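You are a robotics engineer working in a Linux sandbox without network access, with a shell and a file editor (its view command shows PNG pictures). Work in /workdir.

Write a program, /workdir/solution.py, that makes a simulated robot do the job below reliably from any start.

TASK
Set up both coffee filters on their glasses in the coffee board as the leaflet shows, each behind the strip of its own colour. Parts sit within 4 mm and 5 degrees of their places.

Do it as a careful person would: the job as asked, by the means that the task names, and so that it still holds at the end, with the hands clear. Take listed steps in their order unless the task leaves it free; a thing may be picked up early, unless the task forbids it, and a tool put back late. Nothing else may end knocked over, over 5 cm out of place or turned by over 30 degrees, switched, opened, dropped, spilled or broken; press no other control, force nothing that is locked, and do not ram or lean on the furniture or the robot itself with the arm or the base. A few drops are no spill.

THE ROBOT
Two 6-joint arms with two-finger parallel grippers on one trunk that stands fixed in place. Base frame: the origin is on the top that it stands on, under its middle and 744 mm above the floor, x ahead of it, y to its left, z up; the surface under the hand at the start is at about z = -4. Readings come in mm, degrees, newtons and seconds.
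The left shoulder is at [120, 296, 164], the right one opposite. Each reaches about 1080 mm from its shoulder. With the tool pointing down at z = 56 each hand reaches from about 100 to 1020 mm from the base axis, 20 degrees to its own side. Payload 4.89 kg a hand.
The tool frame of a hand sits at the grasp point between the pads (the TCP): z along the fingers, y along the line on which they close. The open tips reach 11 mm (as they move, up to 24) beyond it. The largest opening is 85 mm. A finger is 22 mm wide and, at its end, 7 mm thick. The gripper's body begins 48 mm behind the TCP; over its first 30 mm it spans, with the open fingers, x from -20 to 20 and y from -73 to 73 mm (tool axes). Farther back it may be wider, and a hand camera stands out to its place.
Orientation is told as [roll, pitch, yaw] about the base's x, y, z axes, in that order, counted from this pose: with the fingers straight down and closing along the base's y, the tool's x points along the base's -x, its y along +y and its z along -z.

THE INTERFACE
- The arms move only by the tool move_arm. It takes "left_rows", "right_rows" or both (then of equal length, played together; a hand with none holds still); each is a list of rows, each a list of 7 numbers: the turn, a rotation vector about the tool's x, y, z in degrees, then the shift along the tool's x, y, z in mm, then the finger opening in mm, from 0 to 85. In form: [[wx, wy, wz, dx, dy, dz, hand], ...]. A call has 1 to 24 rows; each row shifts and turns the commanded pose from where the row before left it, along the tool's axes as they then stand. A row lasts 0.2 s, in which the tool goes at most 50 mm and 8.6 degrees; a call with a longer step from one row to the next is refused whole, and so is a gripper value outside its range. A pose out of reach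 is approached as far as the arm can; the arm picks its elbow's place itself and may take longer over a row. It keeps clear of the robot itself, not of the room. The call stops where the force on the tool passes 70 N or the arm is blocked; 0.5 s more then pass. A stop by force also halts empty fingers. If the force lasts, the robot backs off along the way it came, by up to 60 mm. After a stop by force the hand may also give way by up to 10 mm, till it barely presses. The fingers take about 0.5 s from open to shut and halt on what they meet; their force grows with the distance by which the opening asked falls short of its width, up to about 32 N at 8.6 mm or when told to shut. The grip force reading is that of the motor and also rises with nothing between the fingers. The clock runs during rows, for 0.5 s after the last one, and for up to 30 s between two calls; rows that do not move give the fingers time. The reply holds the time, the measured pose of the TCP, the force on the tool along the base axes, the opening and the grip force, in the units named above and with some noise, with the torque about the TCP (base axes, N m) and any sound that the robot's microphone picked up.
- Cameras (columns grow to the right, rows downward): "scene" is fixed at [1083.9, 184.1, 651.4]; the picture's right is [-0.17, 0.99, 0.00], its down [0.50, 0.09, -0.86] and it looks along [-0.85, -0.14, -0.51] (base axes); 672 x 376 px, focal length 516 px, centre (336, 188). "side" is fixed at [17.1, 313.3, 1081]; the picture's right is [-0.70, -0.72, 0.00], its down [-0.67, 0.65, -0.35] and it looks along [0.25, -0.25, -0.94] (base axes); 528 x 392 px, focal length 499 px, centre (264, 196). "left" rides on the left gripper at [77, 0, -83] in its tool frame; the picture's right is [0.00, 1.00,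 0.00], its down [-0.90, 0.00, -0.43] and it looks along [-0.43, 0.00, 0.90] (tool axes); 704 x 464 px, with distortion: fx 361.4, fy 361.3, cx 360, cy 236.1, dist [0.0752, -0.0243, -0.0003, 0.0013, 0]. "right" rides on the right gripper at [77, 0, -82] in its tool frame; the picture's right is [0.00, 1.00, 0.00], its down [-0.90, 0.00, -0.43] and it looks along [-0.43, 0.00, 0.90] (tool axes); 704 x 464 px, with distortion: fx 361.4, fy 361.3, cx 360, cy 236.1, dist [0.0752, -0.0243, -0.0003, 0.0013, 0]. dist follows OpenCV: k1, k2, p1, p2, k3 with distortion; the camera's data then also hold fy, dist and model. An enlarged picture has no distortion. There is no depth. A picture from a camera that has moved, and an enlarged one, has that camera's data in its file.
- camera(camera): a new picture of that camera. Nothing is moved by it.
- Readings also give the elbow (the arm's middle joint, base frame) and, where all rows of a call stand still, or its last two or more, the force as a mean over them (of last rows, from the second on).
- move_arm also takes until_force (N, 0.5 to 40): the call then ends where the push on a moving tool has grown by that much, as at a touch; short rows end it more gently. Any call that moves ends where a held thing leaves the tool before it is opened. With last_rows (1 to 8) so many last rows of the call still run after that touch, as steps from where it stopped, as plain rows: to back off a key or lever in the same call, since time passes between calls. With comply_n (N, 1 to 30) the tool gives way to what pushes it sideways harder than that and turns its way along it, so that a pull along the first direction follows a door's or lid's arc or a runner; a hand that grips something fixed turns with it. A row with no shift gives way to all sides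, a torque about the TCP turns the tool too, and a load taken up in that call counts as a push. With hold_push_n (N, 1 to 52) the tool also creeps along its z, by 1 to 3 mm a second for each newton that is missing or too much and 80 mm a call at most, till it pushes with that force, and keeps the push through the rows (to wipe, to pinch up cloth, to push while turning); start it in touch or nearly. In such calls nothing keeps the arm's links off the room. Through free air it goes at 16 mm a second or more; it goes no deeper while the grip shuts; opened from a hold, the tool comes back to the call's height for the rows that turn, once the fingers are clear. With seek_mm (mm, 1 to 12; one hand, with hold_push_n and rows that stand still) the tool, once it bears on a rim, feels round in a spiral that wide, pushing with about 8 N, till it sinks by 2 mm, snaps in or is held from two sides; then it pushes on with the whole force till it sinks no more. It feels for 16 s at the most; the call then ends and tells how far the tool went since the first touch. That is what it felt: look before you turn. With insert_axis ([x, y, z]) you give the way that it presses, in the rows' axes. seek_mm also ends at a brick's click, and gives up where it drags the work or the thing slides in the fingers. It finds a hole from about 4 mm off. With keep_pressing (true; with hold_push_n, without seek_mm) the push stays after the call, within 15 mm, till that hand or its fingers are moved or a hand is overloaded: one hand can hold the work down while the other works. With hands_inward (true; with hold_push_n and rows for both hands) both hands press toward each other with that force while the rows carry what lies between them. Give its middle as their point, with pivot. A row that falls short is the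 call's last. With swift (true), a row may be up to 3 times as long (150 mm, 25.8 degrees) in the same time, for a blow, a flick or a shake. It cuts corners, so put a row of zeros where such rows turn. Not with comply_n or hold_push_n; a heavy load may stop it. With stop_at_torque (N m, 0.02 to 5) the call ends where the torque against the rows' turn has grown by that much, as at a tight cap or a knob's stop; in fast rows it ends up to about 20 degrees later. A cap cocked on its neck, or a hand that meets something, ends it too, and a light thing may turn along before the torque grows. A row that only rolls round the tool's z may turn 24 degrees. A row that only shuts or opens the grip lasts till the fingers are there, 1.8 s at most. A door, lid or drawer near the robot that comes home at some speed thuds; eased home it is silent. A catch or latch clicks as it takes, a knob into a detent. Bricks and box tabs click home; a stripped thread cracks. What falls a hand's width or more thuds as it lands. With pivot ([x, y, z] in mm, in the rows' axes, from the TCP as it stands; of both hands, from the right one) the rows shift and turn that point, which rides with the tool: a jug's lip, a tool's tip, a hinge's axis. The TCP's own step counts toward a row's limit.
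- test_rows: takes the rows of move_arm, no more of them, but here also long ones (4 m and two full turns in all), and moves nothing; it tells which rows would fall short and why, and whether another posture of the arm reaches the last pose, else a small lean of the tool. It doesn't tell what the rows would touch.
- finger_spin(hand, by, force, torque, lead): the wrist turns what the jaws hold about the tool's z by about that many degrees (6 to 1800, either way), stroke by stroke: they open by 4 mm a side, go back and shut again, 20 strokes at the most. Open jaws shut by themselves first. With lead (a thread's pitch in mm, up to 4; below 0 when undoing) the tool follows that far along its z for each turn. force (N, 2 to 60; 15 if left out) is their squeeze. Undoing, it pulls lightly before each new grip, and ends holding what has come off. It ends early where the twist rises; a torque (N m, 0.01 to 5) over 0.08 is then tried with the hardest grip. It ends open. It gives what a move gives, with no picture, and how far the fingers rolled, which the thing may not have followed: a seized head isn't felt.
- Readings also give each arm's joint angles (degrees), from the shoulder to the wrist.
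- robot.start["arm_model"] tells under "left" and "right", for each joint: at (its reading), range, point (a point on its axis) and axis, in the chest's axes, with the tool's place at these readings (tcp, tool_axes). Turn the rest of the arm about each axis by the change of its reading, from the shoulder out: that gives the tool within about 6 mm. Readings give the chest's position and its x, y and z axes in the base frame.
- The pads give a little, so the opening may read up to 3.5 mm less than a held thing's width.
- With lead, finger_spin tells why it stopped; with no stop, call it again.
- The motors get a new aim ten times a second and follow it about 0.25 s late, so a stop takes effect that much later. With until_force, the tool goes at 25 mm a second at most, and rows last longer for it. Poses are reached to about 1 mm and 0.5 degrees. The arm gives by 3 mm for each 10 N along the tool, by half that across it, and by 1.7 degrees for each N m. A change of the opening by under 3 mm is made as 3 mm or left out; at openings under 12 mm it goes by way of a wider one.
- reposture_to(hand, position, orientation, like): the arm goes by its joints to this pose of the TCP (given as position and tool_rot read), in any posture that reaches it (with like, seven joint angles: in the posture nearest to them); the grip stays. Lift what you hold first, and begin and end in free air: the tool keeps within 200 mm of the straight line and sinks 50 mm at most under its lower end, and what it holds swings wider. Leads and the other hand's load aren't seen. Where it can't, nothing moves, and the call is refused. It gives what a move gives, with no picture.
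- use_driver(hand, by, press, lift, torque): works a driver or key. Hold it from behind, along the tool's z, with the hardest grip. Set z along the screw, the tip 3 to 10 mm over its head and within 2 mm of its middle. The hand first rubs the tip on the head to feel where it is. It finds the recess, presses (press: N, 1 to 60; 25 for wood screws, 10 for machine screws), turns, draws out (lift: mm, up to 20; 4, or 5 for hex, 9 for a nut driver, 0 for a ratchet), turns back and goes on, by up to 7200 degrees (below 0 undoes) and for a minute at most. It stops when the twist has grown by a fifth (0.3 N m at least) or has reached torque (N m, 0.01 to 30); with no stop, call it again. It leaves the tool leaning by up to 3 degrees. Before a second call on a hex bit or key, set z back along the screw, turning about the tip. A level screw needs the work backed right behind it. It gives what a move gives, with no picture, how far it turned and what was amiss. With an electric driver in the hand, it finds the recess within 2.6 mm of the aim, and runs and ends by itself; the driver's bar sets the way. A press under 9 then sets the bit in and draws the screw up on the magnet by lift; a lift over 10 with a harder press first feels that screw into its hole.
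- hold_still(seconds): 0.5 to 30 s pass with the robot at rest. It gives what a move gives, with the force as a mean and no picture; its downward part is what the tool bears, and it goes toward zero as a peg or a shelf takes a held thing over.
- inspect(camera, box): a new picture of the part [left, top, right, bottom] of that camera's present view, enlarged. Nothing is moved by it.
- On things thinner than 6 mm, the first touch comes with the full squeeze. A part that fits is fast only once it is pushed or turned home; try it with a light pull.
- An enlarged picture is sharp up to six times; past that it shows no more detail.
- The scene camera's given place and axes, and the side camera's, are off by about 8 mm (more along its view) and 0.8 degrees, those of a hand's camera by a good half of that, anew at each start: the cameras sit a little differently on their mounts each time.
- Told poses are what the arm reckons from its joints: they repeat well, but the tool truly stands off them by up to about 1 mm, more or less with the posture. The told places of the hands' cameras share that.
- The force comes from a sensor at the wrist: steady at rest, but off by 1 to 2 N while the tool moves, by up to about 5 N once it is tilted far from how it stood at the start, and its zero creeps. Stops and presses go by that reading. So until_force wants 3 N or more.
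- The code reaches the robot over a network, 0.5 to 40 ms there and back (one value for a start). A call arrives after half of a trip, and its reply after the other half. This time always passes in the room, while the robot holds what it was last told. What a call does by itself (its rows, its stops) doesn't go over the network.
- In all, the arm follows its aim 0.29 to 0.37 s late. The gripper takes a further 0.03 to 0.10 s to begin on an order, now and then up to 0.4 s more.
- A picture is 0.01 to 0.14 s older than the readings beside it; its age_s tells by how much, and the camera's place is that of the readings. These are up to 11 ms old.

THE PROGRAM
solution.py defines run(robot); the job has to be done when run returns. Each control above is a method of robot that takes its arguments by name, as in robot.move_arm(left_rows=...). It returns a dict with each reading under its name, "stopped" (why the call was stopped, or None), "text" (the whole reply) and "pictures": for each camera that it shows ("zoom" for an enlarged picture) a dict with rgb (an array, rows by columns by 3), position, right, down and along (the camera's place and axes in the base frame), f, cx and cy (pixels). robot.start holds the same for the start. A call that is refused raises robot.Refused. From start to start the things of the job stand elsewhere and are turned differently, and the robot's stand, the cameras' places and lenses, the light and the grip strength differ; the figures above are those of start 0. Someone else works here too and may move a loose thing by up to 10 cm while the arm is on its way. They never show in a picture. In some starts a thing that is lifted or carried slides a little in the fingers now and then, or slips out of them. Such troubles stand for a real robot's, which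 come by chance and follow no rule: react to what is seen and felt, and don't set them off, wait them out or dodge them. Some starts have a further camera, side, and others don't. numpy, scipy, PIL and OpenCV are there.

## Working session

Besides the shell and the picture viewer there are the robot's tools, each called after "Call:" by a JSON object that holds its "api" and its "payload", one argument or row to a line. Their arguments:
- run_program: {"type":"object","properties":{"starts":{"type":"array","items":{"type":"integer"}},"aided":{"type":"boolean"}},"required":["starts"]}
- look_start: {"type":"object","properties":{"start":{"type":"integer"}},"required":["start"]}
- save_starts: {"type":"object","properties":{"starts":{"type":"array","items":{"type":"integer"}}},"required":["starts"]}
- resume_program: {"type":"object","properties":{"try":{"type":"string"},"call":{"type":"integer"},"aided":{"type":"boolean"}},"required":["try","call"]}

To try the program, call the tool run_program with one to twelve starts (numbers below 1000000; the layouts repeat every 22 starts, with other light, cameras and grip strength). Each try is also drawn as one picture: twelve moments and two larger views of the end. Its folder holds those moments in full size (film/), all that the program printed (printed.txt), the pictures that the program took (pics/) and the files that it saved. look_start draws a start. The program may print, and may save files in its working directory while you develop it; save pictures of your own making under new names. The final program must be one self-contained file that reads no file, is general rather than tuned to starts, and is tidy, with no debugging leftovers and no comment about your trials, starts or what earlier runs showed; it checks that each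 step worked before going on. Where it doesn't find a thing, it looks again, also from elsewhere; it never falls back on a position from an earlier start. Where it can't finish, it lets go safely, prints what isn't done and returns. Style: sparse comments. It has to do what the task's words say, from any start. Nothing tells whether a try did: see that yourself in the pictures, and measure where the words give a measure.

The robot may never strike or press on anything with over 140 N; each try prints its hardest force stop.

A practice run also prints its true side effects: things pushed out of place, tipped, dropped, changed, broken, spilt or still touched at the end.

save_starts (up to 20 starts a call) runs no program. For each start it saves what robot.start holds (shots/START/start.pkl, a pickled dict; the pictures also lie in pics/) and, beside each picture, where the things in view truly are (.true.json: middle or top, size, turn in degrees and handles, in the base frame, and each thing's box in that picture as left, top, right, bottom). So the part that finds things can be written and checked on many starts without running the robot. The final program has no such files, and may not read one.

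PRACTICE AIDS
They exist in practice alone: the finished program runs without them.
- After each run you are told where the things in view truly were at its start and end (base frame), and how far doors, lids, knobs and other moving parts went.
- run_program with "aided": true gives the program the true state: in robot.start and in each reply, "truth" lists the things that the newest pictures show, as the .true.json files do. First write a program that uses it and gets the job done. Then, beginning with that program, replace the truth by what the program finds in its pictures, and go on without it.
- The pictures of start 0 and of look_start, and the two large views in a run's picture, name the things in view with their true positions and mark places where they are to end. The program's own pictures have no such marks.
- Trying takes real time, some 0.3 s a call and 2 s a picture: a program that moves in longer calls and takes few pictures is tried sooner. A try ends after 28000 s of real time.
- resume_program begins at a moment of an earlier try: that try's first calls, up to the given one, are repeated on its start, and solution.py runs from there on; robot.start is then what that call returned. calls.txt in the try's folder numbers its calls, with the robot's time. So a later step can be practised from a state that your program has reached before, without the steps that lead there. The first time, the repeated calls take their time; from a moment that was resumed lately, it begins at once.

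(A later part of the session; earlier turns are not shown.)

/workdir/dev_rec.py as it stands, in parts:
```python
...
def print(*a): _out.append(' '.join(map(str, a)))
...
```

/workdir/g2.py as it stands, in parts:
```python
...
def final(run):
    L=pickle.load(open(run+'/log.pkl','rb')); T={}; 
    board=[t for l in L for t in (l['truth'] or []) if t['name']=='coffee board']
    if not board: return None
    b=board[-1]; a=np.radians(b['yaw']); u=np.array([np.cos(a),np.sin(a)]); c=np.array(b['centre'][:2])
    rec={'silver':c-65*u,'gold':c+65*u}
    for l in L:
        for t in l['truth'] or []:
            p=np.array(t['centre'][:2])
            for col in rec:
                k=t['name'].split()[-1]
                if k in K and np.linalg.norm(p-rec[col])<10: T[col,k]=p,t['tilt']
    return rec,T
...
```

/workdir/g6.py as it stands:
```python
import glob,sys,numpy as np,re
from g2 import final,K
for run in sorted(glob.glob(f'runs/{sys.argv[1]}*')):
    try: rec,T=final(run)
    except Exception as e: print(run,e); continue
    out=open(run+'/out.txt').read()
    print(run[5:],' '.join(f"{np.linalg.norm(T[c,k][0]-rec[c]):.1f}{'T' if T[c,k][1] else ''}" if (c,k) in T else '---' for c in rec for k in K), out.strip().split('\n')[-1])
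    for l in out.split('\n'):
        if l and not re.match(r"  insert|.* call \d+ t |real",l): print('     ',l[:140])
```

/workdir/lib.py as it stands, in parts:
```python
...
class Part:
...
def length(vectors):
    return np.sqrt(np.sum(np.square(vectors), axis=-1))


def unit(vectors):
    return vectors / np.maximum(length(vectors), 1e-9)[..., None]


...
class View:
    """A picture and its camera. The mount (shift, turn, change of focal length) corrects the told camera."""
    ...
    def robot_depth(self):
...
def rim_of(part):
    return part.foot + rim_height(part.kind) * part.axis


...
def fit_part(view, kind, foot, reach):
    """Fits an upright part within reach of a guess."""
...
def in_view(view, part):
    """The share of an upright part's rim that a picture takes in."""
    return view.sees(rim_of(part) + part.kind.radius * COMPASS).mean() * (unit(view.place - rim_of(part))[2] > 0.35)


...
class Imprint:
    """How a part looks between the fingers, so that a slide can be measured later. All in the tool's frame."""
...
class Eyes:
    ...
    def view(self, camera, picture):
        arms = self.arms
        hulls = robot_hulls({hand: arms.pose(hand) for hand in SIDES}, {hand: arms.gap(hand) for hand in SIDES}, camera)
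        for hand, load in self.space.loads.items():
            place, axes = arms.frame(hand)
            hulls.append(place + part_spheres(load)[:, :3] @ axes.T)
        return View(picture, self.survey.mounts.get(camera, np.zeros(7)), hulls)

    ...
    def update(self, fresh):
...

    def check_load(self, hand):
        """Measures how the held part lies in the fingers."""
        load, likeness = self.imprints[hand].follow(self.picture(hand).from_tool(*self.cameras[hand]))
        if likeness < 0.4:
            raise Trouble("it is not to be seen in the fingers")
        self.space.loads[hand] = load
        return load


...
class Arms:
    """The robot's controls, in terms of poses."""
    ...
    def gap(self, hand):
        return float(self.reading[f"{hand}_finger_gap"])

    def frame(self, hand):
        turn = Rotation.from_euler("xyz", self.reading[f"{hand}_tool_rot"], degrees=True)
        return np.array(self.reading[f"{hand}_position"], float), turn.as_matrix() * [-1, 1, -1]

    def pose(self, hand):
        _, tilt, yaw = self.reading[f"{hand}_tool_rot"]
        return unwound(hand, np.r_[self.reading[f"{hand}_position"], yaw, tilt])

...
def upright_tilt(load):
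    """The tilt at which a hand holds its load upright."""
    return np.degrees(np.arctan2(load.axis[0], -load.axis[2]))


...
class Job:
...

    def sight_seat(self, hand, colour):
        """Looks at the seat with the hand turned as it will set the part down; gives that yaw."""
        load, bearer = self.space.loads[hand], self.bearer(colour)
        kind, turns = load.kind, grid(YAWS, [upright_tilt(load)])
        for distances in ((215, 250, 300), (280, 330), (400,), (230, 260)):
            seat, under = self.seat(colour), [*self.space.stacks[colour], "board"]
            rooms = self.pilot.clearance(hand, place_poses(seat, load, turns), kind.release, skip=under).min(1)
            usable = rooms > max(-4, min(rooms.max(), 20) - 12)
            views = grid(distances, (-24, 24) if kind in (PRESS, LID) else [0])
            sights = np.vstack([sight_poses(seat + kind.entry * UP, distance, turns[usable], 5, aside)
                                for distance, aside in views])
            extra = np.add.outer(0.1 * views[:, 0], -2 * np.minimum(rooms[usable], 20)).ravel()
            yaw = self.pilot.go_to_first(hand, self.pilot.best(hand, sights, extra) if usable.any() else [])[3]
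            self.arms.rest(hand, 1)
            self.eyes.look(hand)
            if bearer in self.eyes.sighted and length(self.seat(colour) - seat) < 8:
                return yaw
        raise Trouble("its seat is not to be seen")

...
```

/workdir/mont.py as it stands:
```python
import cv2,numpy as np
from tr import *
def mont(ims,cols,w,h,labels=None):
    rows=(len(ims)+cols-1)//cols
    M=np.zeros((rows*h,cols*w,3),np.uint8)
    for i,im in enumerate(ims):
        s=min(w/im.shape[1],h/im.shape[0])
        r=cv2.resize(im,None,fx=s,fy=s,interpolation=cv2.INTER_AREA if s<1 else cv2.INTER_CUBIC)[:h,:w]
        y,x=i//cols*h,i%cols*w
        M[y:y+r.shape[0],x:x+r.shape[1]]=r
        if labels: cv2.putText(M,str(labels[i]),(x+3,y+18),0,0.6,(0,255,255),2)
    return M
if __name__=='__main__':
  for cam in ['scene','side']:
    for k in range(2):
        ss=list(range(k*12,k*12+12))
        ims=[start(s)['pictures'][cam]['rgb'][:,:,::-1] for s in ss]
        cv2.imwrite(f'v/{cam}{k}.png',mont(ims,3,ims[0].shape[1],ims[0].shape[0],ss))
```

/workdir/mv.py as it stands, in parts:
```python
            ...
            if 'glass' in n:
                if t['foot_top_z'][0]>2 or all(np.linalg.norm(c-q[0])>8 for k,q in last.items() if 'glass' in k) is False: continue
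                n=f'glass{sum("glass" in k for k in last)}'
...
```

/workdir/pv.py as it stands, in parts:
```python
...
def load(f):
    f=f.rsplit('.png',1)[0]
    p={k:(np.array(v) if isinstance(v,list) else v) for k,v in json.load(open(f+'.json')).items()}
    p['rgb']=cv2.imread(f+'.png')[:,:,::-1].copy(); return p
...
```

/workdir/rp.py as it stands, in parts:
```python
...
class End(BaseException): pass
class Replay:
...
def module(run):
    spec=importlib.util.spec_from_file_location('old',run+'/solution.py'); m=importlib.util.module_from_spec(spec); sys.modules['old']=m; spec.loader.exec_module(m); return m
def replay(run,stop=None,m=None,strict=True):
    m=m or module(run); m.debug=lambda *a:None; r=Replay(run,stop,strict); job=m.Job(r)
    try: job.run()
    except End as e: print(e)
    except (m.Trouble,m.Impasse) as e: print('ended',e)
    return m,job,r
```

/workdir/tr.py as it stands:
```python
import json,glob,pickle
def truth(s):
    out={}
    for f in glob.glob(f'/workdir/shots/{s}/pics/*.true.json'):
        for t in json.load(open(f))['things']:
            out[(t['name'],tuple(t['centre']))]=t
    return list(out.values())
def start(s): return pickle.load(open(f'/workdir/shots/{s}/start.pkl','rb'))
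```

Call:
{"api": "run_program", "payload": {
  "starts": [212,213,214,215,216,217,218,219,220,221],
  "aided": true
}}

```text
start 212: the program ran to its end; ended at 443 s after 335 calls; force stops 0; side effects: none; picture: runs/021_start212/film.png
truly, at the start (base frame, mm): coffee glass middle [239.0, 195.0, 34.0], turned -64.0 degrees; silver filter plate middle [446.0, -208.0, 7.0], turned 115.0 degrees; silver filter chamber middle [331.0, 232.0, 24.0], turned 137.0 degrees; silver filter press middle [400.0, 58.0, 13.0], turned 134.0 degrees; silver filter lid middle [234.0, 400.0, 10.0], turned 54.0 degrees; coffee glass middle [311.0, -166.0, 34.0], turned -92.0 degrees; gold filter plate middle [11.0, 161.0, 7.0], turned 93.0 degrees; gold filter chamber middle [215.0, -222.0, 24.0], turned -162.0 degrees; gold filter press middle [352.0, 141.0, 13.0], turned 74.0 degrees; gold filter lid middle [328.0, -426.0, 10.0], turned -112.0 degrees; coffee filter leaflet middle [576.0, 59.0, 129.0], turned -81.0 degrees; coffee board middle [236.0, 10.0, 8.0], turned -78.0 degrees
truly, at the end (base frame, mm): coffee glass middle [248.0, -54.0, 46.0], turned -10.0 degrees; silver filter plate middle [222.0, 73.0, 85.0], turned 20.0 degrees; silver filter chamber middle [222.0, 73.0, 114.0], turned -154.0 degrees; silver filter press middle [222.0, 72.0, 121.0], turned 164.0 degrees; silver filter lid middle [221.0, 73.0, 149.0], turned 124.0 degrees; coffee glass middle [222.0, 73.0, 46.0], turned -93.0 degrees; gold filter plate middle [248.0, -55.0, 85.0], turned -170.0 degrees; gold filter chamber middle [248.0, -55.0, 114.0], turned 138.0 degrees; gold filter press middle [249.0, -55.0, 121.0], turned 73.0 degrees; gold filter lid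 middle [249.0, -54.0, 149.0], turned -153.0 degrees; coffee board middle [236.0, 10.0, 8.0], turned -78.0 degrees; coffee filter leaflet middle [576.0, 59.0, 129.0], turned -81.0 degrees

start 213: the program ran to its end; ended at 443 s after 329 calls; force stops 0; side effects: none; picture: runs/021_start213/film.png
truly, at the start (base frame, mm): coffee glass middle [253.0, 118.0, 35.0], turned -72.0 degrees; silver filter plate middle [313.0, -371.0, 8.0], turned 8.0 degrees; silver filter chamber middle [137.0, 12.0, 25.0], turned -170.0 degrees; silver filter press middle [410.0, 100.0, 13.0], turned -99.0 degrees; silver filter lid middle [424.0, 276.0, 11.0], turned -83.0 degrees; coffee glass middle [399.0, -252.0, 35.0], turned -67.0 degrees; gold filter plate middle [266.0, 219.0, 8.0], turned 89.0 degrees; gold filter chamber middle [218.0, -249.0, 25.0], turned -17.0 degrees; gold filter press middle [424.0, -147.0, 13.0], turned -64.0 degrees; gold filter lid middle [509.0, -391.0, 11.0], turned 20.0 degrees; coffee filter leaflet middle [600.0, -41.0, 130.0], turned -86.0 degrees; coffee board middle [299.0, -54.0, 8.0], turned -84.0 degrees
truly, at the end (base frame, mm): coffee glass middle [292.0, 11.0, 47.0], turned -21.0 degrees; silver filter plate middle [291.0, 12.0, 86.0], turned -51.0 degrees; silver filter chamber middle [292.0, 12.0, 115.0], turned 110.0 degrees; silver filter press middle [291.0, 12.0, 121.0], turned -39.0 degrees; silver filter lid middle [291.0, 12.0, 150.0], turned -23.0 degrees; coffee glass middle [305.0, -118.0, 47.0], turned -97.0 degrees; gold filter plate middle [306.0, -117.0, 86.0], turned -130.0 degrees; gold filter chamber middle [305.0, -117.0, 115.0], turned -78.0 degrees; gold filter press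 middle [305.0, -117.0, 121.0], turned -74.0 degrees; gold filter lid middle [306.0, -116.0, 150.0], turned 30.0 degrees; coffee board middle [299.0, -54.0, 8.0], turned -84.0 degrees; coffee filter leaflet middle [600.0, -41.0, 130.0], turned -86.0 degrees

start 214: the program ran to its end; ended at 446 s after 338 calls; force stops 0; side effects: none; picture: runs/021_start214/film.png
truly, at the start (base frame, mm): coffee glass middle [239.0, 108.0, 31.0], turned -128.0 degrees; silver filter plate middle [51.0, -157.0, 4.0], turned 23.0 degrees; silver filter chamber middle [389.0, 129.0, 21.0], turned 8.0 degrees; silver filter press middle [36.0, -287.0, 9.0], turned 77.0 degrees; silver filter lid middle [85.0, 194.0, 7.0], turned 7.0 degrees; coffee glass middle [404.0, -303.0, 31.0], turned -60.0 degrees; gold filter plate middle [386.0, -140.0, 4.0], turned 159.0 degrees; gold filter chamber middle [307.0, -340.0, 21.0], turned -130.0 degrees; gold filter press middle [204.0, 260.0, 9.0], turned 6.0 degrees; gold filter lid middle [310.0, -473.0, 7.0], turned 176.0 degrees
truly, at the end (base frame, mm): coffee glass middle [254.0, -43.0, 43.0], turned -68.0 degrees; silver filter plate middle [254.0, -43.0, 82.0], turned -97.0 degrees; silver filter chamber middle [254.0, -44.0, 111.0], turned 78.0 degrees; silver filter press middle [255.0, -44.0, 117.0], turned 17.0 degrees; silver filter lid middle [254.0, -43.0, 146.0], turned 46.0 degrees; coffee glass middle [250.0, -173.0, 43.0], turned -70.0 degrees; gold filter plate middle [250.0, -173.0, 82.0], turned -141.0 degrees; gold filter chamber middle [250.0, -172.0, 111.0], turned -170.0 degrees; gold filter lid middle [250.0, -173.0, 146.0], turned 106.0 degrees; coffee board middle [252.0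, -108.0, 4.0], turned -91.0 degrees; coffee filter leaflet middle [604.0, -106.0, 126.0], turned -91.0 degrees

start 215: the program ran to its end; ended at 443 s after 334 calls; force stops 0; side effects: none; picture: runs/021_start215/film.png
truly, at the start (base frame, mm): coffee glass middle [300.0, 150.0, 29.0], turned 129.0 degrees; silver filter plate middle [211.0, -370.0, 2.0], turned -122.0 degrees; silver filter chamber middle [326.0, 269.0, 19.0], turned 89.0 degrees; silver filter press middle [353.0, -143.0, 8.0], turned -79.0 degrees; silver filter lid middle [193.0, 141.0, 5.0], turned 177.0 degrees; coffee glass middle [316.0, -250.0, 29.0], turned -89.0 degrees; gold filter plate middle [49.0, 166.0, 2.0], turned -171.0 degrees; gold filter chamber middle [65.0, -111.0, 19.0], turned 56.0 degrees; gold filter press middle [169.0, 260.0, 8.0], turned -102.0 degrees; gold filter lid middle [254.0, -520.0, 5.0], turned 42.0 degrees; coffee filter leaflet middle [568.0, -126.0, 124.0], turned -85.0 degrees; coffee board middle [244.0, -39.0, 3.0], turned -94.0 degrees
truly, at the end (base frame, mm): coffee glass middle [248.0, 26.0, 41.0], turned 78.0 degrees; silver filter plate middle [250.0, 26.0, 80.0], turned -72.0 degrees; silver filter chamber middle [249.0, 26.0, 109.0], turned 169.0 degrees; silver filter press middle [249.0, 25.0, 116.0], turned -121.0 degrees; silver filter lid middle [249.0, 26.0, 144.0], turned 177.0 degrees; coffee glass middle [241.0, -103.0, 41.0], turned -159.0 degrees; gold filter plate middle [241.0, -103.0, 80.0], turned -140.0 degrees; gold filter chamber middle [241.0, -103.0, 109.0], turned 86.0 degrees; gold filter press middle [240.0, -103.0, 116.0], turned -71.0 degrees; gold filter lid middle [242.0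, -103.0, 144.0], turned 11.0 degrees; coffee board middle [244.0, -39.0, 3.0], turned -94.0 degrees; coffee filter leaflet middle [568.0, -126.0, 124.0], turned -85.0 degrees

start 216: the program ran to its end; ended at 563 s after 376 calls; force stops 0; side effects: none; picture: runs/021_start216/film.png
truly, at the start (base frame, mm): coffee glass middle [447.0, 216.0, 30.0], turned 180.0 degrees; silver filter plate middle [-45.0, 106.0, 3.0], turned 46.0 degrees; silver filter chamber middle [516.0, 467.0, 20.0], turned -149.0 degrees; silver filter press middle [113.0, 140.0, 9.0], turned -72.0 degrees; silver filter lid middle [617.0, 240.0, 6.0], turned 100.0 degrees; coffee glass middle [224.0, 71.0, 30.0], turned -131.0 degrees; gold filter plate middle [387.0, 408.0, 3.0], turned 157.0 degrees; gold filter chamber middle [-181.0, 40.0, 20.0], turned 117.0 degrees; gold filter press middle [493.0, 339.0, 9.0], turned 58.0 degrees; gold filter lid middle [105.0, -24.0, 6.0], turned 38.0 degrees; coffee filter leaflet middle [454.0, -6.0, 126.0], turned -147.0 degrees; coffee board middle [267.0, 238.0, 4.0], turned -145.0 degrees
truly, at the end (base frame, mm): coffee glass middle [320.0, 275.0, 42.0], turned -120.0 degrees; silver filter plate middle [321.0, 276.0, 81.0], turned 7.0 degrees; silver filter chamber middle [321.0, 275.0, 110.0], turned -108.0 degrees; silver filter press middle [113.0, 140.0, 9.0], turned -72.0 degrees; silver filter lid middle [617.0, 240.0, 6.0], turned 100.0 degrees; coffee glass middle [214.0, 200.0, 42.0], turned -121.0 degrees; gold filter plate middle [215.0, 200.0, 81.0], turned -93.0 degrees; gold filter chamber middle [214.0, 200.0, 110.0], turned 166.0 degrees; gold filter press middle [493.0, 339.0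, 9.0], turned 58.0 degrees; gold filter lid middle [105.0, -24.0, 6.0], turned 38.0 degrees; coffee filter leaflet middle [454.0, -6.0, 126.0], turned -147.0 degrees; coffee board middle [267.0, 238.0, 4.0], turned -145.0 degrees

start 217: the program ran to its end; ended at 437 s after 328 calls; force stops 0; side effects: none; picture: runs/021_start217/film.png
truly, at the start (base frame, mm): coffee glass middle [366.0, 108.0, 34.0], turned 123.0 degrees; silver filter plate middle [64.0, -276.0, 7.0], turned 101.0 degrees; silver filter chamber middle [396.0, -48.0, 24.0], turned -35.0 degrees; silver filter press middle [284.0, -417.0, 13.0], turned -149.0 degrees; silver filter lid middle [169.0, 210.0, 10.0], turned -82.0 degrees; coffee glass middle [410.0, -246.0, 34.0], turned -97.0 degrees; gold filter plate middle [135.0, 72.0, 7.0], turned 47.0 degrees; gold filter chamber middle [158.0, -581.0, 24.0], turned -138.0 degrees; gold filter press middle [143.0, -84.0, 13.0], turned -67.0 degrees; gold filter lid middle [400.0, -515.0, 10.0], turned -123.0 degrees; coffee filter leaflet middle [606.0, -98.0, 130.0], turned -94.0 degrees
truly, at the end (base frame, mm): coffee glass middle [257.0, -183.0, 46.0], turned -178.0 degrees; silver filter plate middle [271.0, -53.0, 85.0], turned 81.0 degrees; silver filter chamber middle [271.0, -54.0, 114.0], turned -85.0 degrees; silver filter press middle [270.0, -53.0, 121.0], turned -169.0 degrees; silver filter lid middle [271.0, -54.0, 149.0], turned -112.0 degrees; coffee glass middle [271.0, -54.0, 46.0], turned -148.0 degrees; gold filter plate middle [258.0, -183.0, 85.0], turned -4.0 degrees; gold filter chamber middle [258.0, -182.0, 114.0], turned -18.0 degrees; gold filter press middle [259.0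, -182.0, 121.0], turned -68.0 degrees; gold filter lid middle [258.0, -183.0, 149.0], turned 177.0 degrees; coffee board middle [264.0, -119.0, 8.0], turned -96.0 degrees; coffee filter leaflet middle [606.0, -98.0, 130.0], turned -94.0 degrees

start 218: the program ran to its end; ended at 527 s after 410 calls; force stops 0; side effects: none; picture: runs/021_start218/film.png
truly, at the start (base frame, mm): coffee glass middle [281.0, 122.0, 30.0], turned 37.0 degrees; silver filter plate middle [126.0, -583.0, 3.0], turned 42.0 degrees; silver filter chamber middle [387.0, 28.0, 20.0], turned -117.0 degrees; silver filter press middle [310.0, -410.0, 8.0], turned -41.0 degrees; silver filter lid middle [316.0, 225.0, 6.0], turned -19.0 degrees; coffee glass middle [121.0, -274.0, 30.0], turned 75.0 degrees; gold filter plate middle [507.0, 229.0, 3.0], turned -33.0 degrees; gold filter chamber middle [363.0, -141.0, 20.0], turned -117.0 degrees; gold filter press middle [131.0, 99.0, 8.0], turned -63.0 degrees; gold filter lid middle [313.0, -316.0, 6.0], turned -154.0 degrees; coffee filter leaflet middle [522.0, -214.0, 125.0], turned -104.0 degrees; coffee board middle [217.0, -78.0, 3.0], turned -104.0 degrees
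truly, at the end (base frame, mm): coffee glass middle [233.0, -16.0, 42.0], turned -32.0 degrees; silver filter plate middle [233.0, -16.0, 81.0], turned -141.0 degrees; silver filter chamber middle [232.0, -16.0, 110.0], turned -127.0 degrees; silver filter press middle [233.0, -15.0, 116.0], turned -66.0 degrees; silver filter lid middle [232.0, -16.0, 145.0], turned 0.0 degrees; coffee glass middle [202.0, -142.0, 42.0], turned 95.0 degrees; gold filter plate middle [201.0, -142.0, 81.0], turned 6.0 degrees; gold filter chamber middle [202.0, -141.0, 110.0], turned -137.0 degrees; gold filter press middle [202.0, -142.0, 116.0], turned -93.0 degrees; gold filter lid middle [202.0, -141.0, 145.0], turned 126.0 degrees; coffee board middle [217.0, -78.0, 3.0], turned -104.0 degrees; coffee filter leaflet middle [522.0, -214.0, 125.0], turned -104.0 degrees

start 219: the program ran to its end; ended at 527 s after 418 calls; force stops 0; side effects: none; picture: runs/021_start219/film.png
truly, at the start (base frame, mm): coffee glass middle [322.0, 123.0, 37.0], turned -99.0 degrees; silver filter plate middle [110.0, -220.0, 10.0], turned -40.0 degrees; silver filter chamber middle [207.0, 157.0, 27.0], turned 58.0 degrees; silver filter press middle [147.0, -99.0, 15.0], turned -146.0 degrees; silver filter lid middle [131.0, 24.0, 13.0], turned -151.0 degrees; coffee glass middle [229.0, -319.0, 37.0], turned -117.0 degrees; gold filter plate middle [391.0, 30.0, 10.0], turned -5.0 degrees; gold filter chamber middle [357.0, -324.0, 27.0], turned 114.0 degrees; gold filter lid middle [227.0, -470.0, 13.0], turned 27.0 degrees; coffee filter leaflet middle [575.0, -71.0, 132.0], turned -102.0 degrees; coffee board middle [267.0, -56.0, 10.0], turned -93.0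 degrees
truly, at the end (base frame, mm): coffee glass middle [271.0, 9.0, 49.0], turned -80.0 degrees; silver filter plate middle [271.0, 10.0, 88.0], turned -110.0 degrees; silver filter chamber middle [271.0, 10.0, 117.0], turned 48.0 degrees; silver filter press middle [271.0, 10.0, 123.0], turned -167.0 degrees; silver filter lid middle [271.0, 10.0, 152.0], turned -101.0 degrees; coffee glass middle [264.0, -122.0, 49.0], turned 153.0 degrees; gold filter plate middle [264.0, -121.0, 88.0], turned 45.0 degrees; gold filter chamber middle [265.0, -121.0, 117.0], turned 175.0 degrees; gold filter lid middle [264.0, -120.0, 152.0], turned -23.0 degrees; coffee board middle [267.0, -56.0, 10.0], turned -93.0 degrees; coffee filter leaflet middle [575.0, -71.0, 132.0], turned -102.0 degrees

start 220: the program ran to its end; ended at 438 s after 336 calls; force stops 0; side effects: none; picture: runs/021_start220/film.png
truly, at the start (base frame, mm): coffee glass middle [368.0, 145.0, 33.0], turned -76.0 degrees; silver filter plate middle [242.0, -385.0, 6.0], turned -151.0 degrees; silver filter chamber middle [356.0, 295.0, 23.0], turned 79.0 degrees; silver filter press middle [138.0, -85.0, 12.0], turned -169.0 degrees; silver filter lid middle [220.0, 442.0, 9.0], turned 133.0 degrees; coffee glass middle [383.0, -256.0, 33.0], turned -69.0 degrees; gold filter plate middle [211.0, 178.0, 6.0], turned -83.0 degrees; gold filter chamber middle [483.0, -300.0, 23.0], turned 77.0 degrees; gold filter press middle [102.0, 179.0, 12.0], turned 83.0 degrees; gold filter lid middle [224.0, -287.0, 9.0], turned 101.0 degrees; coffee filter leaflet middle [587.0, 64.0, 128.0], turned -98.0 degrees; coffee board middle [292.0, -54.0, 7.0], turned -84.0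 degrees
truly, at the end (base frame, mm): coffee glass middle [285.0, 10.0, 45.0], turned -116.0 degrees; silver filter plate middle [285.0, 11.0, 84.0], turned 159.0 degrees; silver filter chamber middle [285.0, 10.0, 113.0], turned 140.0 degrees; silver filter press middle [284.0, 11.0, 120.0], turned 171.0 degrees; silver filter lid middle [285.0, 9.0, 148.0], turned -147.0 degrees; coffee glass middle [299.0, -119.0, 45.0], turned -70.0 degrees; gold filter plate middle [299.0, -119.0, 84.0], turned -93.0 degrees; gold filter chamber middle [299.0, -118.0, 113.0], turned 58.0 degrees; gold filter lid middle [298.0, -119.0, 148.0], turned 101.0 degrees; coffee board middle [292.0, -54.0, 7.0], turned -84.0 degrees; coffee filter leaflet middle [587.0, 64.0, 128.0], turned -98.0 degrees

start 221: the program ran to its end; ended at 450 s after 342 calls; force stops 0; side effects: none; picture: runs/021_start221/film.png
truly, at the start (base frame, mm): coffee glass middle [249.0, 225.0, 33.0], turned -47.0 degrees; silver filter plate middle [135.0, -275.0, 6.0], turned 121.0 degrees; silver filter chamber middle [395.0, 290.0, 23.0], turned -64.0 degrees; silver filter press middle [399.0, -157.0, 11.0], turned -19.0 degrees; silver filter lid middle [241.0, 327.0, 9.0], turned 105.0 degrees; coffee glass middle [431.0, -45.0, 33.0], turned -57.0 degrees; gold filter plate middle [376.0, 108.0, 6.0], turned -110.0 degrees; gold filter chamber middle [516.0, -266.0, 23.0], turned -153.0 degrees; gold filter press middle [93.0, 215.0, 11.0], turned -162.0 degrees; gold filter lid middle [325.0, -324.0, 9.0], turned -145.0 degrees; coffee filter leaflet middle [586.0, 53.0, 128.0], turned -77.0 degrees; coffee board middle [242.0, -19.0, 6.0], turned -80.0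 degrees
truly, at the end (base frame, mm): coffee glass middle [252.0, -83.0, 45.0], turned 3.0 degrees; silver filter plate middle [231.0, 45.0, 84.0], turned 111.0 degrees; silver filter chamber middle [231.0, 46.0, 113.0], turned -25.0 degrees; silver filter press middle [230.0, 46.0, 119.0], turned -60.0 degrees; silver filter lid middle [231.0, 45.0, 148.0], turned 95.0 degrees; coffee glass middle [231.0, 45.0, 45.0], turned -36.0 degrees; gold filter plate middle [253.0, -83.0, 84.0], turned -20.0 degrees; gold filter chamber middle [253.0, -83.0, 113.0], turned -103.0 degrees; gold filter press middle [253.0, -83.0, 119.0], turned -62.0 degrees; gold filter lid middle [252.0, -84.0, 148.0], turned 176.0 degrees; coffee board middle [242.0, -19.0, 6.0], turned -80.0 degrees; coffee filter leaflet middle [586.0, 53.0, 128.0], turned -77.0 degrees
```

```bash
cd /workdir && python g6.py 021
```

```text
021_start212 0.8 0.8 0.8 1.7 1.6 1.6 2.1 2.1 1.5 0.7 real 422 cpu 35
021_start213 0.4 1.8 1.4 1.8 1.8 1.0 1.7 1.8 1.8 2.7 real 420 cpu 35
021_start214 0.9 0.9 1.3 2.1 0.9 0.9 0.9 1.3 1.0 0.9 real 423 cpu 37
021_start215 0.6 1.5 0.5 1.0 0.5 1.7 1.7 1.7 1.0 2.7 real 425 cpu 36
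021_start216 0.4 1.0 0.8 --- --- 0.8 1.4 0.8 --- --- real 526 cpu 91
      The chamber of the gold filter: the chamber is not in its place.
      Stopped: the chamber of the gold filter is nowhere to be seen. Not in place: the chamber of the gold filter, the press of the silver filter,
021_start217 0.4 1.4 0.4 1.6 0.4 0.7 1.0 1.8 2.4 1.0 real 421 cpu 35
021_start218 1.1 1.1 1.3 0.3 1.3 1.2 1.0 0.7 1.2 0.7 real 504 cpu 49
      The plate of the silver filter: there is no seat under it.
      The plate of the silver filter: there is no seat under it.
        put_down 30 167
021_start219 0.6 1.2 1.2 1.2 1.2 1.2 0.4 1.4 1.8 1.0 real 502 cpu 45
      The press of the silver filter: the fingers did not close on it.
      The press of the silver filter: it is not where it was.
      The press of the silver filter: there is no seat under it.
      The press of the silver filter: there is no seat under it.
        put_down 13 283
021_start220 0.7 0.4 0.7 1.3 1.7 0.4 0.4 0.7 0.4 0.9 real 417 cpu 36
021_start221 0.3 0.3 1.0 1.2 0.3 1.3 0.3 0.3 0.3 1.6 real 430 cpu 37
      The glass of the gold filter: it is not where it was.
```

View /workdir/runs/021_start216/film.png

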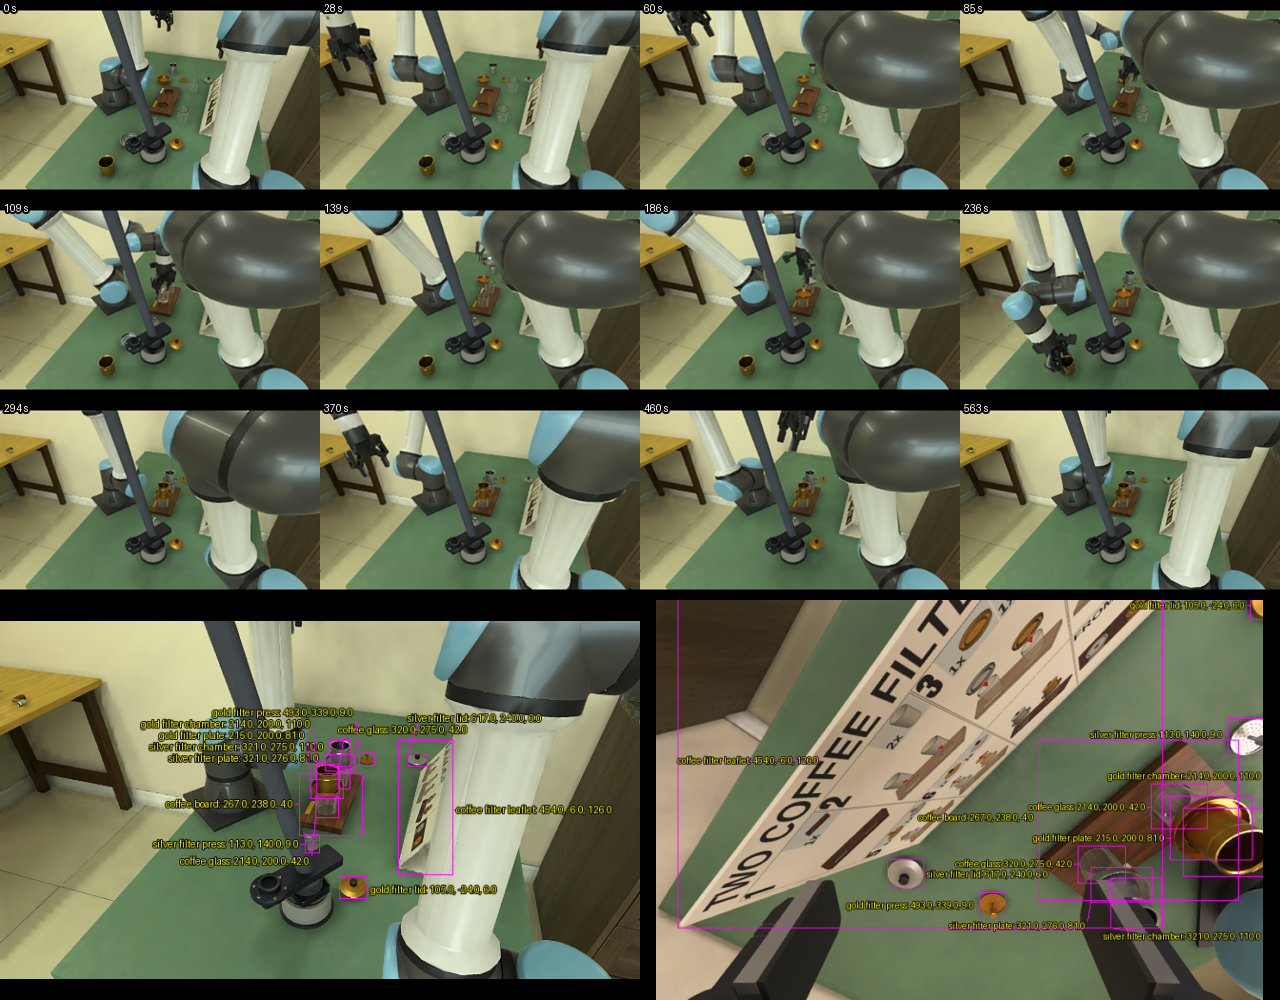

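```bash
cd /workdir && cat > g7.py <<'E'
import sys,numpy as np,cv2
from rp import *
from mont import mont
run='runs/021_start216'; m=module(run); ims=[]
oc=m.Job.confirm
def confirm(self,stack):
    part=stack[-1]
    if part.kind is m.CHAMBER and part.colour=='gold':
        ol=self.eyes.look
        def look(hand):
            v=ol(hand); print(hand,self.arms.pose(hand).round(),'inview',m.in_view(v,part),'steep',m.unit(v.place-m.rim_of(part))[2].round(3),'support',m.fit_part(v,part.kind,part.foot,3.0).support); ims.append(v.rgb[:,:,::-1]); return v
        self.eyes.look=look; print(self.arms.pose('left').round(), part in self.eyes.missed)
        try: oc(self,stack)
        finally: raise End('x')
    oc(self,stack)
m.Job.confirm=confirm
replay(run,m=m)
E
cat > g8.py <<'E'
import sys,numpy as np,cv2
from rp import *
from mont import mont
ims=[];lab=[]
for run,kind,stop in (('runs/021_start218','plate',175),('runs/021_start219','press',290)):
    m=module(run); L=pickle.load(open(run+'/log.pkl','rb'))
    of=m.Imprint.follow; oi=m.Imprint.__init__
    def follow(self,view):
        p,l=of(self,view)
        if p.kind.name==kind: print('follow',p.foot.round(1),round(m.upright_tilt(p),1),round(l,2),self.shift.round(1)); ims.append(view.rgb[:,:,::-1]); lab.append('follow')
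        return p,l
    def init(self,view,p):
        oi(self,view,p)
        if p.kind.name==kind: print('imprint',p.foot.round(1),round(m.upright_tilt(p),1)); ims.append(view.rgb[:,:,::-1]); lab.append('imprint')
    m.Imprint.follow=follow; m.Imprint.__init__=init
    replay(run,stop,m=m)
    for l in L:
        if l['tag']=='silver '+kind and ('check_load' in l['where'] or 'sight_seat' in l['where']):
            for t in l['truth']:
                if t['name']=='silver filter '+kind:
                    class X: start=l['reading']
                    p,a=m.Arms(X).frame(l['cam']); print(l['n'],l['where'][-3:],((np.r_[t['centre'][:2],t['foot_top_z'][0]]-p)@a).round(1),t['tilt'],l['reading'][l['cam']+'_tool_rot'],l['reading'][l['cam']+'_finger_gap'],t['foot_top_z'])
cv2.imwrite('v/a.png',mont([i[100:,130:590] for i in ims],4,400,317,lab))
E
OMP_NUM_THREADS=1 python g7.py > /tmp/a.txt 2>&1 & OMP_NUM_THREADS=1 python g8.py; wait; cat /tmp/a.txt
```

```text
imprint [-7.8 -0.1 19. ] 30.3
follow [-8.2 -0.2 19.6] 30.3 0.9 [-0.5 -1.5  0.   0. ]
follow [-11.5   0.3  25.3] 30.3 0.72 [  1.3 -15.1   0.    0. ]
follow [-10.7   0.1  24. ] 30.3 0.7 [  0.5 -12.    0.    0. ]
stop
139 ['fetch', 'check_load', 'picture'] [-8.6  0.4 20.1] 0 [0.1, 30.0, -70.2] 79.6 [21.0, 43.0]
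145 ['sight_seat', 'look', 'picture'] [-9.7 -0.1 20.3] 1 [0.1, 30.1, -99.7] 79.6 [141.0, 164.0]
148 ['insert', 'check_load', 'picture'] [-9.8 -0.9 20.6] 2 [-0.1, 30.5, -100.2] 79.6 [109.0, 133.0]
159 ['sight_seat', 'look', 'picture'] [-10.   -0.8  20.6] 2 [-0.1, 30.4, -100.2] 79.6 [141.0, 165.0]
162 ['insert', 'check_load', 'picture'] [-10.1  -1.2  21.1] 2 [0.3, 30.7, -100.0] 79.6 [116.0, 141.0]
185 ['fetch', 'check_load', 'picture'] [-1.9 -0.3 19.2] 0 [-0.1, 9.9, 50.3] 78.8 [22.0, 43.0]
190 ['sight_seat', 'look', 'picture'] [-3.2  0.2 19.3] 0 [-0.1, 10.3, 159.9] 78.8 [180.0, 202.0]
193 ['insert', 'check_load', 'picture'] [-2.5  0.5 19. ] 0 [-0.1, 10.3, 159.9] 78.8 [109.0, 130.0]
imprint [-4.8  0.3 47.7] 10.1
imprint [-4.6  0.7 46.9] 10.0
follow [-4.6  0.5 46.7] 10.0 0.63 [-0.5  0.2  0.   0. ]
follow [-14.1  -0.8  80.4] 13.1 0.56 [ -4.1 -38.8   3.4  -2.1]
follow [-14.2  -0.9  80.9] 13.1 0.54 [ -4.4 -39.5   3.4  -2.1]
stop
255 ['fetch', 'check_load', 'picture'] [-4.4 -0.  46.9] 0 [0.1, 10.0, -80.1] 11.6 [31.0, 63.0]
259 ['sight_seat', 'look', 'picture'] [-4.4  0.6 47. ] 0 [0.1, 9.8, -99.7] 11.6 [197.0, 230.0]
262 ['insert', 'check_load', 'picture'] [-4.8  0.1 47.3] 0 [-0.1, 10.1, -100.2] 11.6 [174.0, 206.0]
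273 ['sight_seat', 'look', 'picture'] [-5.7 -0.2 47.7] 3 [0.1, 13.1, -100.2] 11.6 [193.0, 228.0]
276 ['insert', 'check_load', 'picture'] [-5.4  0.4 48.3] 3 [0.1, 13.1, -99.7] 11.6 [207.0, 242.0]
302 ['fetch', 'check_load', 'picture'] [-0.1 -0.4 47.8] 0 [-0.3, -0.4, -89.9] 11.6 [30.0, 62.0]
306 ['sight_seat', 'look', 'picture'] [-0.   0.2 48.4] 1 [0.2, 0.4, -89.9] 11.6 [209.0, 242.0]
309 ['insert', 'check_load', 'picture'] [ 0.8  0.1 47.9] 0 [0.0, 0.1, -89.9] 11.6 [174.0, 206.0]
[ 211.  200.  203. -170.   20.] False
left [ 156.  190.  292. -170.    0.] inview 1.0 steep 0.997 support 0.9122616367010637
left [ 198.  197.  335. -170.    0.] inview 1.0 steep 0.976 support 0.8047282582766936
right [236. 144. 290. -70.   0.] inview 1.0 steep 0.997 support 0.840235533498685
right [221. 184. 337. -70.  -0.] inview 1.0 steep 0.976 support 0.8333750622526364
x
```

View /workdir/v/a.png

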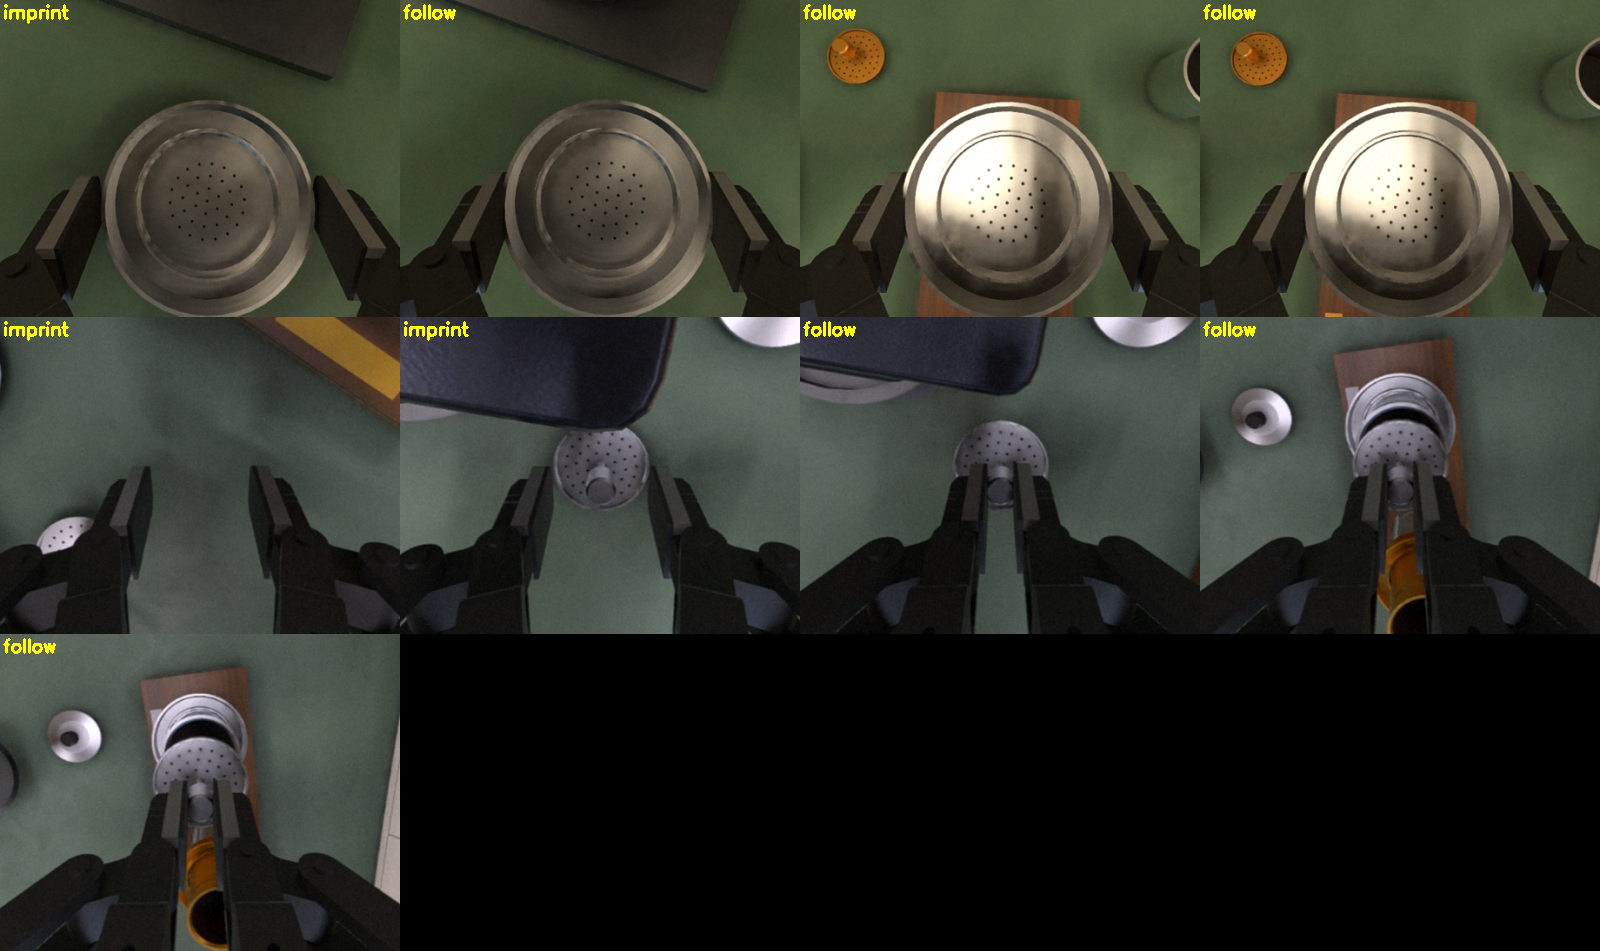

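```bash
cd /workdir && cat > g9.py <<'E'
import pickle,glob,numpy as np,lib as m
rows=[]
for run in sorted(glob.glob('runs/0*')):
    try: L=pickle.load(open(run+'/log.pkl','rb')); L[0]['where']
    except Exception: continue
    ref=None
    for l in L:
        w=l['where']
        if not l['truth'] or not l['tag'] or l['cam'] not in m.SIDES: continue
        kind=l['tag'].split()[1]
        class X: start=l['reading']
        p,a=m.Arms(X).frame(l['cam'])
        T=[t for t in l['truth'] if t['name'].endswith(kind) and np.linalg.norm(t['centre']-p)<70]
        if not T: continue
        t=T[0]; c=(np.array(t['centre'])-p)@a
        if 'pick' in w and w[-2]=='look': ref=(c,l['reading'][l['cam']+'_tool_rot'][1],t['tilt'])
        if 'check_load' in w and ref and ref[2]<5:
            d=c-ref[0]; rows.append((round(float(np.hypot(d[0],d[2])),1),d.round(1).tolist(),t['tilt'],kind,round(ref[1]),w[-3],run[5:],l['n']))
print(len(rows),np.percentile([r[0] for r in rows],[50,90,97,99]))
for r in sorted(rows,key=lambda r:-r[0]-r[2]/2)[:22]: print(r)
E
OMP_NUM_THREADS=1 python g9.py
```

```text
718 [0.7   1.2   1.549 2.949]
(23.9, [-4.1, 14.5, 23.5], 20, 'glass', 0, 'fetch', '017_start104', 461)
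(12.3, [0.6, -1.0, 12.3], 1, 'chamber', 0, 'pick', '015_start92', 189)
(9.6, [0.3, 0.3, -9.6], 1, 'glass', 0, 'insert', '020_start209', 249)
(9.4, [-0.2, 0.4, -9.4], 0, 'glass', 0, 'insert', '020_start209', 240)
(0.8, [-0.1, 0.5, 0.8], 15, 'press', 10, 'insert', '015_start92', 253)
(2.2, [2.0, -0.7, -0.8], 12, 'plate', -20, 'pick', '013_start49', 132)
(7.0, [0.8, 1.3, -7.0], 1, 'plate', 10, 'insert', '013_start53', 122)
(3.6, [3.5, -0.9, -1.0], 7, 'plate', -20, 'insert', '013_start49', 141)
(5.2, [1.1, -0.6, 5.1], 1, 'lid', 0, 'insert', '015_start100', 297)
(3.0, [-0.3, -0.6, -3.0], 0, 'plate', 0, 'insert', '015_start92', 112)
(2.4, [2.0, -0.2, 1.2], 1, 'chamber', 0, 'insert', '015_start92', 168)
(2.7, [0.3, -1.1, 2.7], 0, 'press', 0, 'insert', '021_start218', 304)
(1.5, [-1.4, -1.7, 0.7], 2, 'plate', 30, 'insert', '021_start218', 162)
(2.4, [-0.4, 0.3, -2.4], 0, 'plate', 0, 'insert', '017_start99', 296)
(0.9, [0.8, 0.1, -0.3], 3, 'press', 10, 'insert', '021_start219', 276)
(1.6, [1.2, -1.2, 1.0], 1, 'lid', 0, 'insert', '015_start92', 343)
(2.1, [-0.6, -0.4, -2.0], 0, 'press', 0, 'insert', '015_start98', 252)
(1.1, [-1.1, -1.5, 0.2], 2, 'plate', 30, 'insert', '021_start218', 148)
(2.0, [-1.9, -0.5, 0.6], 0, 'glass', 0, 'insert', '013_start67', 49)
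(1.5, [0.8, 0.4, 1.3], 1, 'chamber', 0, 'fetch', '021_start221', 166)
(1.4, [0.9, 0.2, 1.1], 1, 'chamber', 0, 'pick', '014_start68', 379)
(1.4, [-1.2, -0.2, 0.6], 1, 'chamber', 10, 'insert', '015_start103', 162)
```

```bash
cd /workdir && df -h /workdir | tail -1; ls runs | tr '\n' ' ' | sed 's/_start/:/g'; cat > g10.py <<'E'
import sys,numpy as np,cv2,os,zlib
from rp import *
os.makedirs('held',exist_ok=True)
def pack(v): return dict(png=cv2.imencode('.png',v.rgb)[1],depth=zlib.compress(v.robot_depth.tobytes(),1),**{k:np.array(getattr(v,k)) for k in 'mount told_place told_axes focal centre dist table_tone'.split()})
for run in sys.argv[1:]:
    out='held/'+run.split('/')[-1]+'.pkl'
    if os.path.exists(out): continue
    try:
        m=module(run); L={l['n']:l for l in pickle.load(open(run+'/log.pkl','rb'))}; m.Imprint
    except Exception as e: print(run,'skip',e); continue
    ev=[]; m.debug=lambda *a:None; r=Replay(run)
    of=m.Imprint.follow; oi=m.Imprint.__init__
    def truth(kind):
        l=L[r.n]
        class X: start=l['reading']
        p,a=m.Arms(X).frame(l['cam'])
        T=[t for t in l['truth'] or [] if t['name'].endswith(kind) and np.linalg.norm(t['centre']-p)<70]
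        return ((np.array(T[0]['centre'])-p)@a,T[0]['tilt'],l['reading'][l['cam']+'_tool_rot'][1]) if T else None
    def follow(self,view):
        p,l=of(self,view); ev[-1]['checks'].append(dict(n=r.n,view=pack(view),truth=truth(p.kind.name))); return p,l
    def init(self,view,p):
        oi(self,view,p); ev.append(dict(n=r.n,view=pack(view),kind=p.kind.name,foot=p.foot,axis=p.axis,colour=p.colour,truth=truth(p.kind.name),checks=[]))
    m.Imprint.follow=follow; m.Imprint.__init__=init
    try: m.Job(r).run()
    except BaseException as e: print(run,repr(e)[:80])
    pickle.dump([e for e in ev if e['checks']],open(out,'wb'))
E
ls -d runs/01[345]* runs/02[01]* > /tmp/r.txt; (OMP_NUM_THREADS=1 timeout 570 python g10.py $(sed -n 1~2p /tmp/r.txt | tac) &  OMP_NUM_THREADS=1 timeout 570 python g10.py $(sed -n 2~2p /tmp/r.txt | tac); wait); ls held | wc -l
```

```text
/dev/vda        252G  4.3G   77G   6% /
003:12 003:19 004:19 006:11 007:0 008:15 009:1 010:13 011:0 012:13 012:47 012:49 012:50 012:52 012:53 012:55 012:56 012:62 012:64 013:0 013:47 013:49 013:53 013:66 013:67 014:66 014:68 014:70 014:73 014:75 015:100 015:101 015:102 015:103 015:88 015:90 015:92 015:94 015:95 015:96 015:98 015:99 016:96 017:104 017:105 017:106 017:107 017:88 017:99 018:88 019:200 019:201 019:202 019:203 019:204 019:205 019:206 019:207 020:208 020:209 020:210 020:211 021:212 021:213 021:214 021:215 021:216 021:217 021:218 021:219 021:220 021:221 18
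```

```bash
cd /workdir && (OMP_NUM_THREADS=1 timeout 570 python g10.py $(sed -n 1~2p /tmp/r.txt | tac) &  OMP_NUM_THREADS=1 timeout 570 python g10.py $(sed -n 2~2p /tmp/r.txt | tac); wait); ls held | wc -l
cat > g11.py <<'E'
import sys,glob,pickle,zlib,cv2,numpy as np,time
import lib as m
from multiprocessing import Pool
KI={k.name:k for k in m.KINDS}
def unpack(d):
    v=m.View.__new__(m.View); v.__dict__.update({k:d[k] for k in d if k not in('png','depth')}); v.rgb=cv2.imdecode(d['png'],1); v.tensors={}
    v.robot_depth=np.frombuffer(zlib.decompress(d['depth']),np.float32).reshape(v.rgb.shape[:2]); return v
def one(f):
    res=[]
    for e in pickle.load(open(f,'rb')):
        if not e['truth'] or e['truth'][1]>5: continue
        p=m.Part(KI[e['kind']],e['foot'],e['colour'],e['axis']); I=m.Imprint(unpack(e['view']),p)
        for c in e['checks']:
            q,l=I.follow(unpack(c['view']))
            if not c['truth']: continue
            d=q.middle-p.middle; t=c['truth'][0]-e['truth'][0]; err=d-t; ax=err@p.axis
            res.append(dict(f=f[5:-4],n=c['n'],kind=e['kind'],col=e['colour'],d=d.round(1),t=t.round(1),ax=round(abs(ax),1),lat=round(m.length(err-ax*p.axis),1),l=round(l,2),turn=round(m.upright_tilt(q)-c['truth'][2],1),tt=c['truth'][1]))
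    return res
if __name__=='__main__':
    t=time.time()
    with Pool(2) as P: R=sum(P.map(one,sorted(glob.glob('held/*.pkl')),1),[])
    for k in KI:
        r=[x for x in R if x['kind']==k]; print(k,len(r),'lat',np.percentile([x['lat'] for x in r],[50,95,100]).round(1),'ax',np.percentile([x['ax'] for x in r],[50,95,100]).round(1),'like',np.percentile([x['l'] for x in r],[0,5,50]).round(2))
    for x in sorted(R,key=lambda x:-max(x['ax']/2,x['lat'],abs(abs(x['turn'])-x['tt'])/2))[:12]: print(*x.values())
    print(round(time.time()-t))
E
```

```text
runs/015_start96 skip [Errno 2] No such file or directory: 'runs/015_start96/log.pkl'
28Traceback (most recent call last):
  File "/workdir/g10.py", line 11, in <module>
    ev=[]; m.debug=lambda *a:None; r=Replay(run)
                                     ~~~~~~^^^^^
  File "/workdir/rp.py", line 8, in __init__
    s.R=pickle.load(open(run+'/replies.pkl','rb')); s.n=0; s.stop=stop; s.strict=strict
                    ~~~~^^^^^^^^^^^^^^^^^^^^^^^^^
FileNotFoundError: [Errno 2] No such file or directory: 'runs/013_start66/replies.pkl'
```

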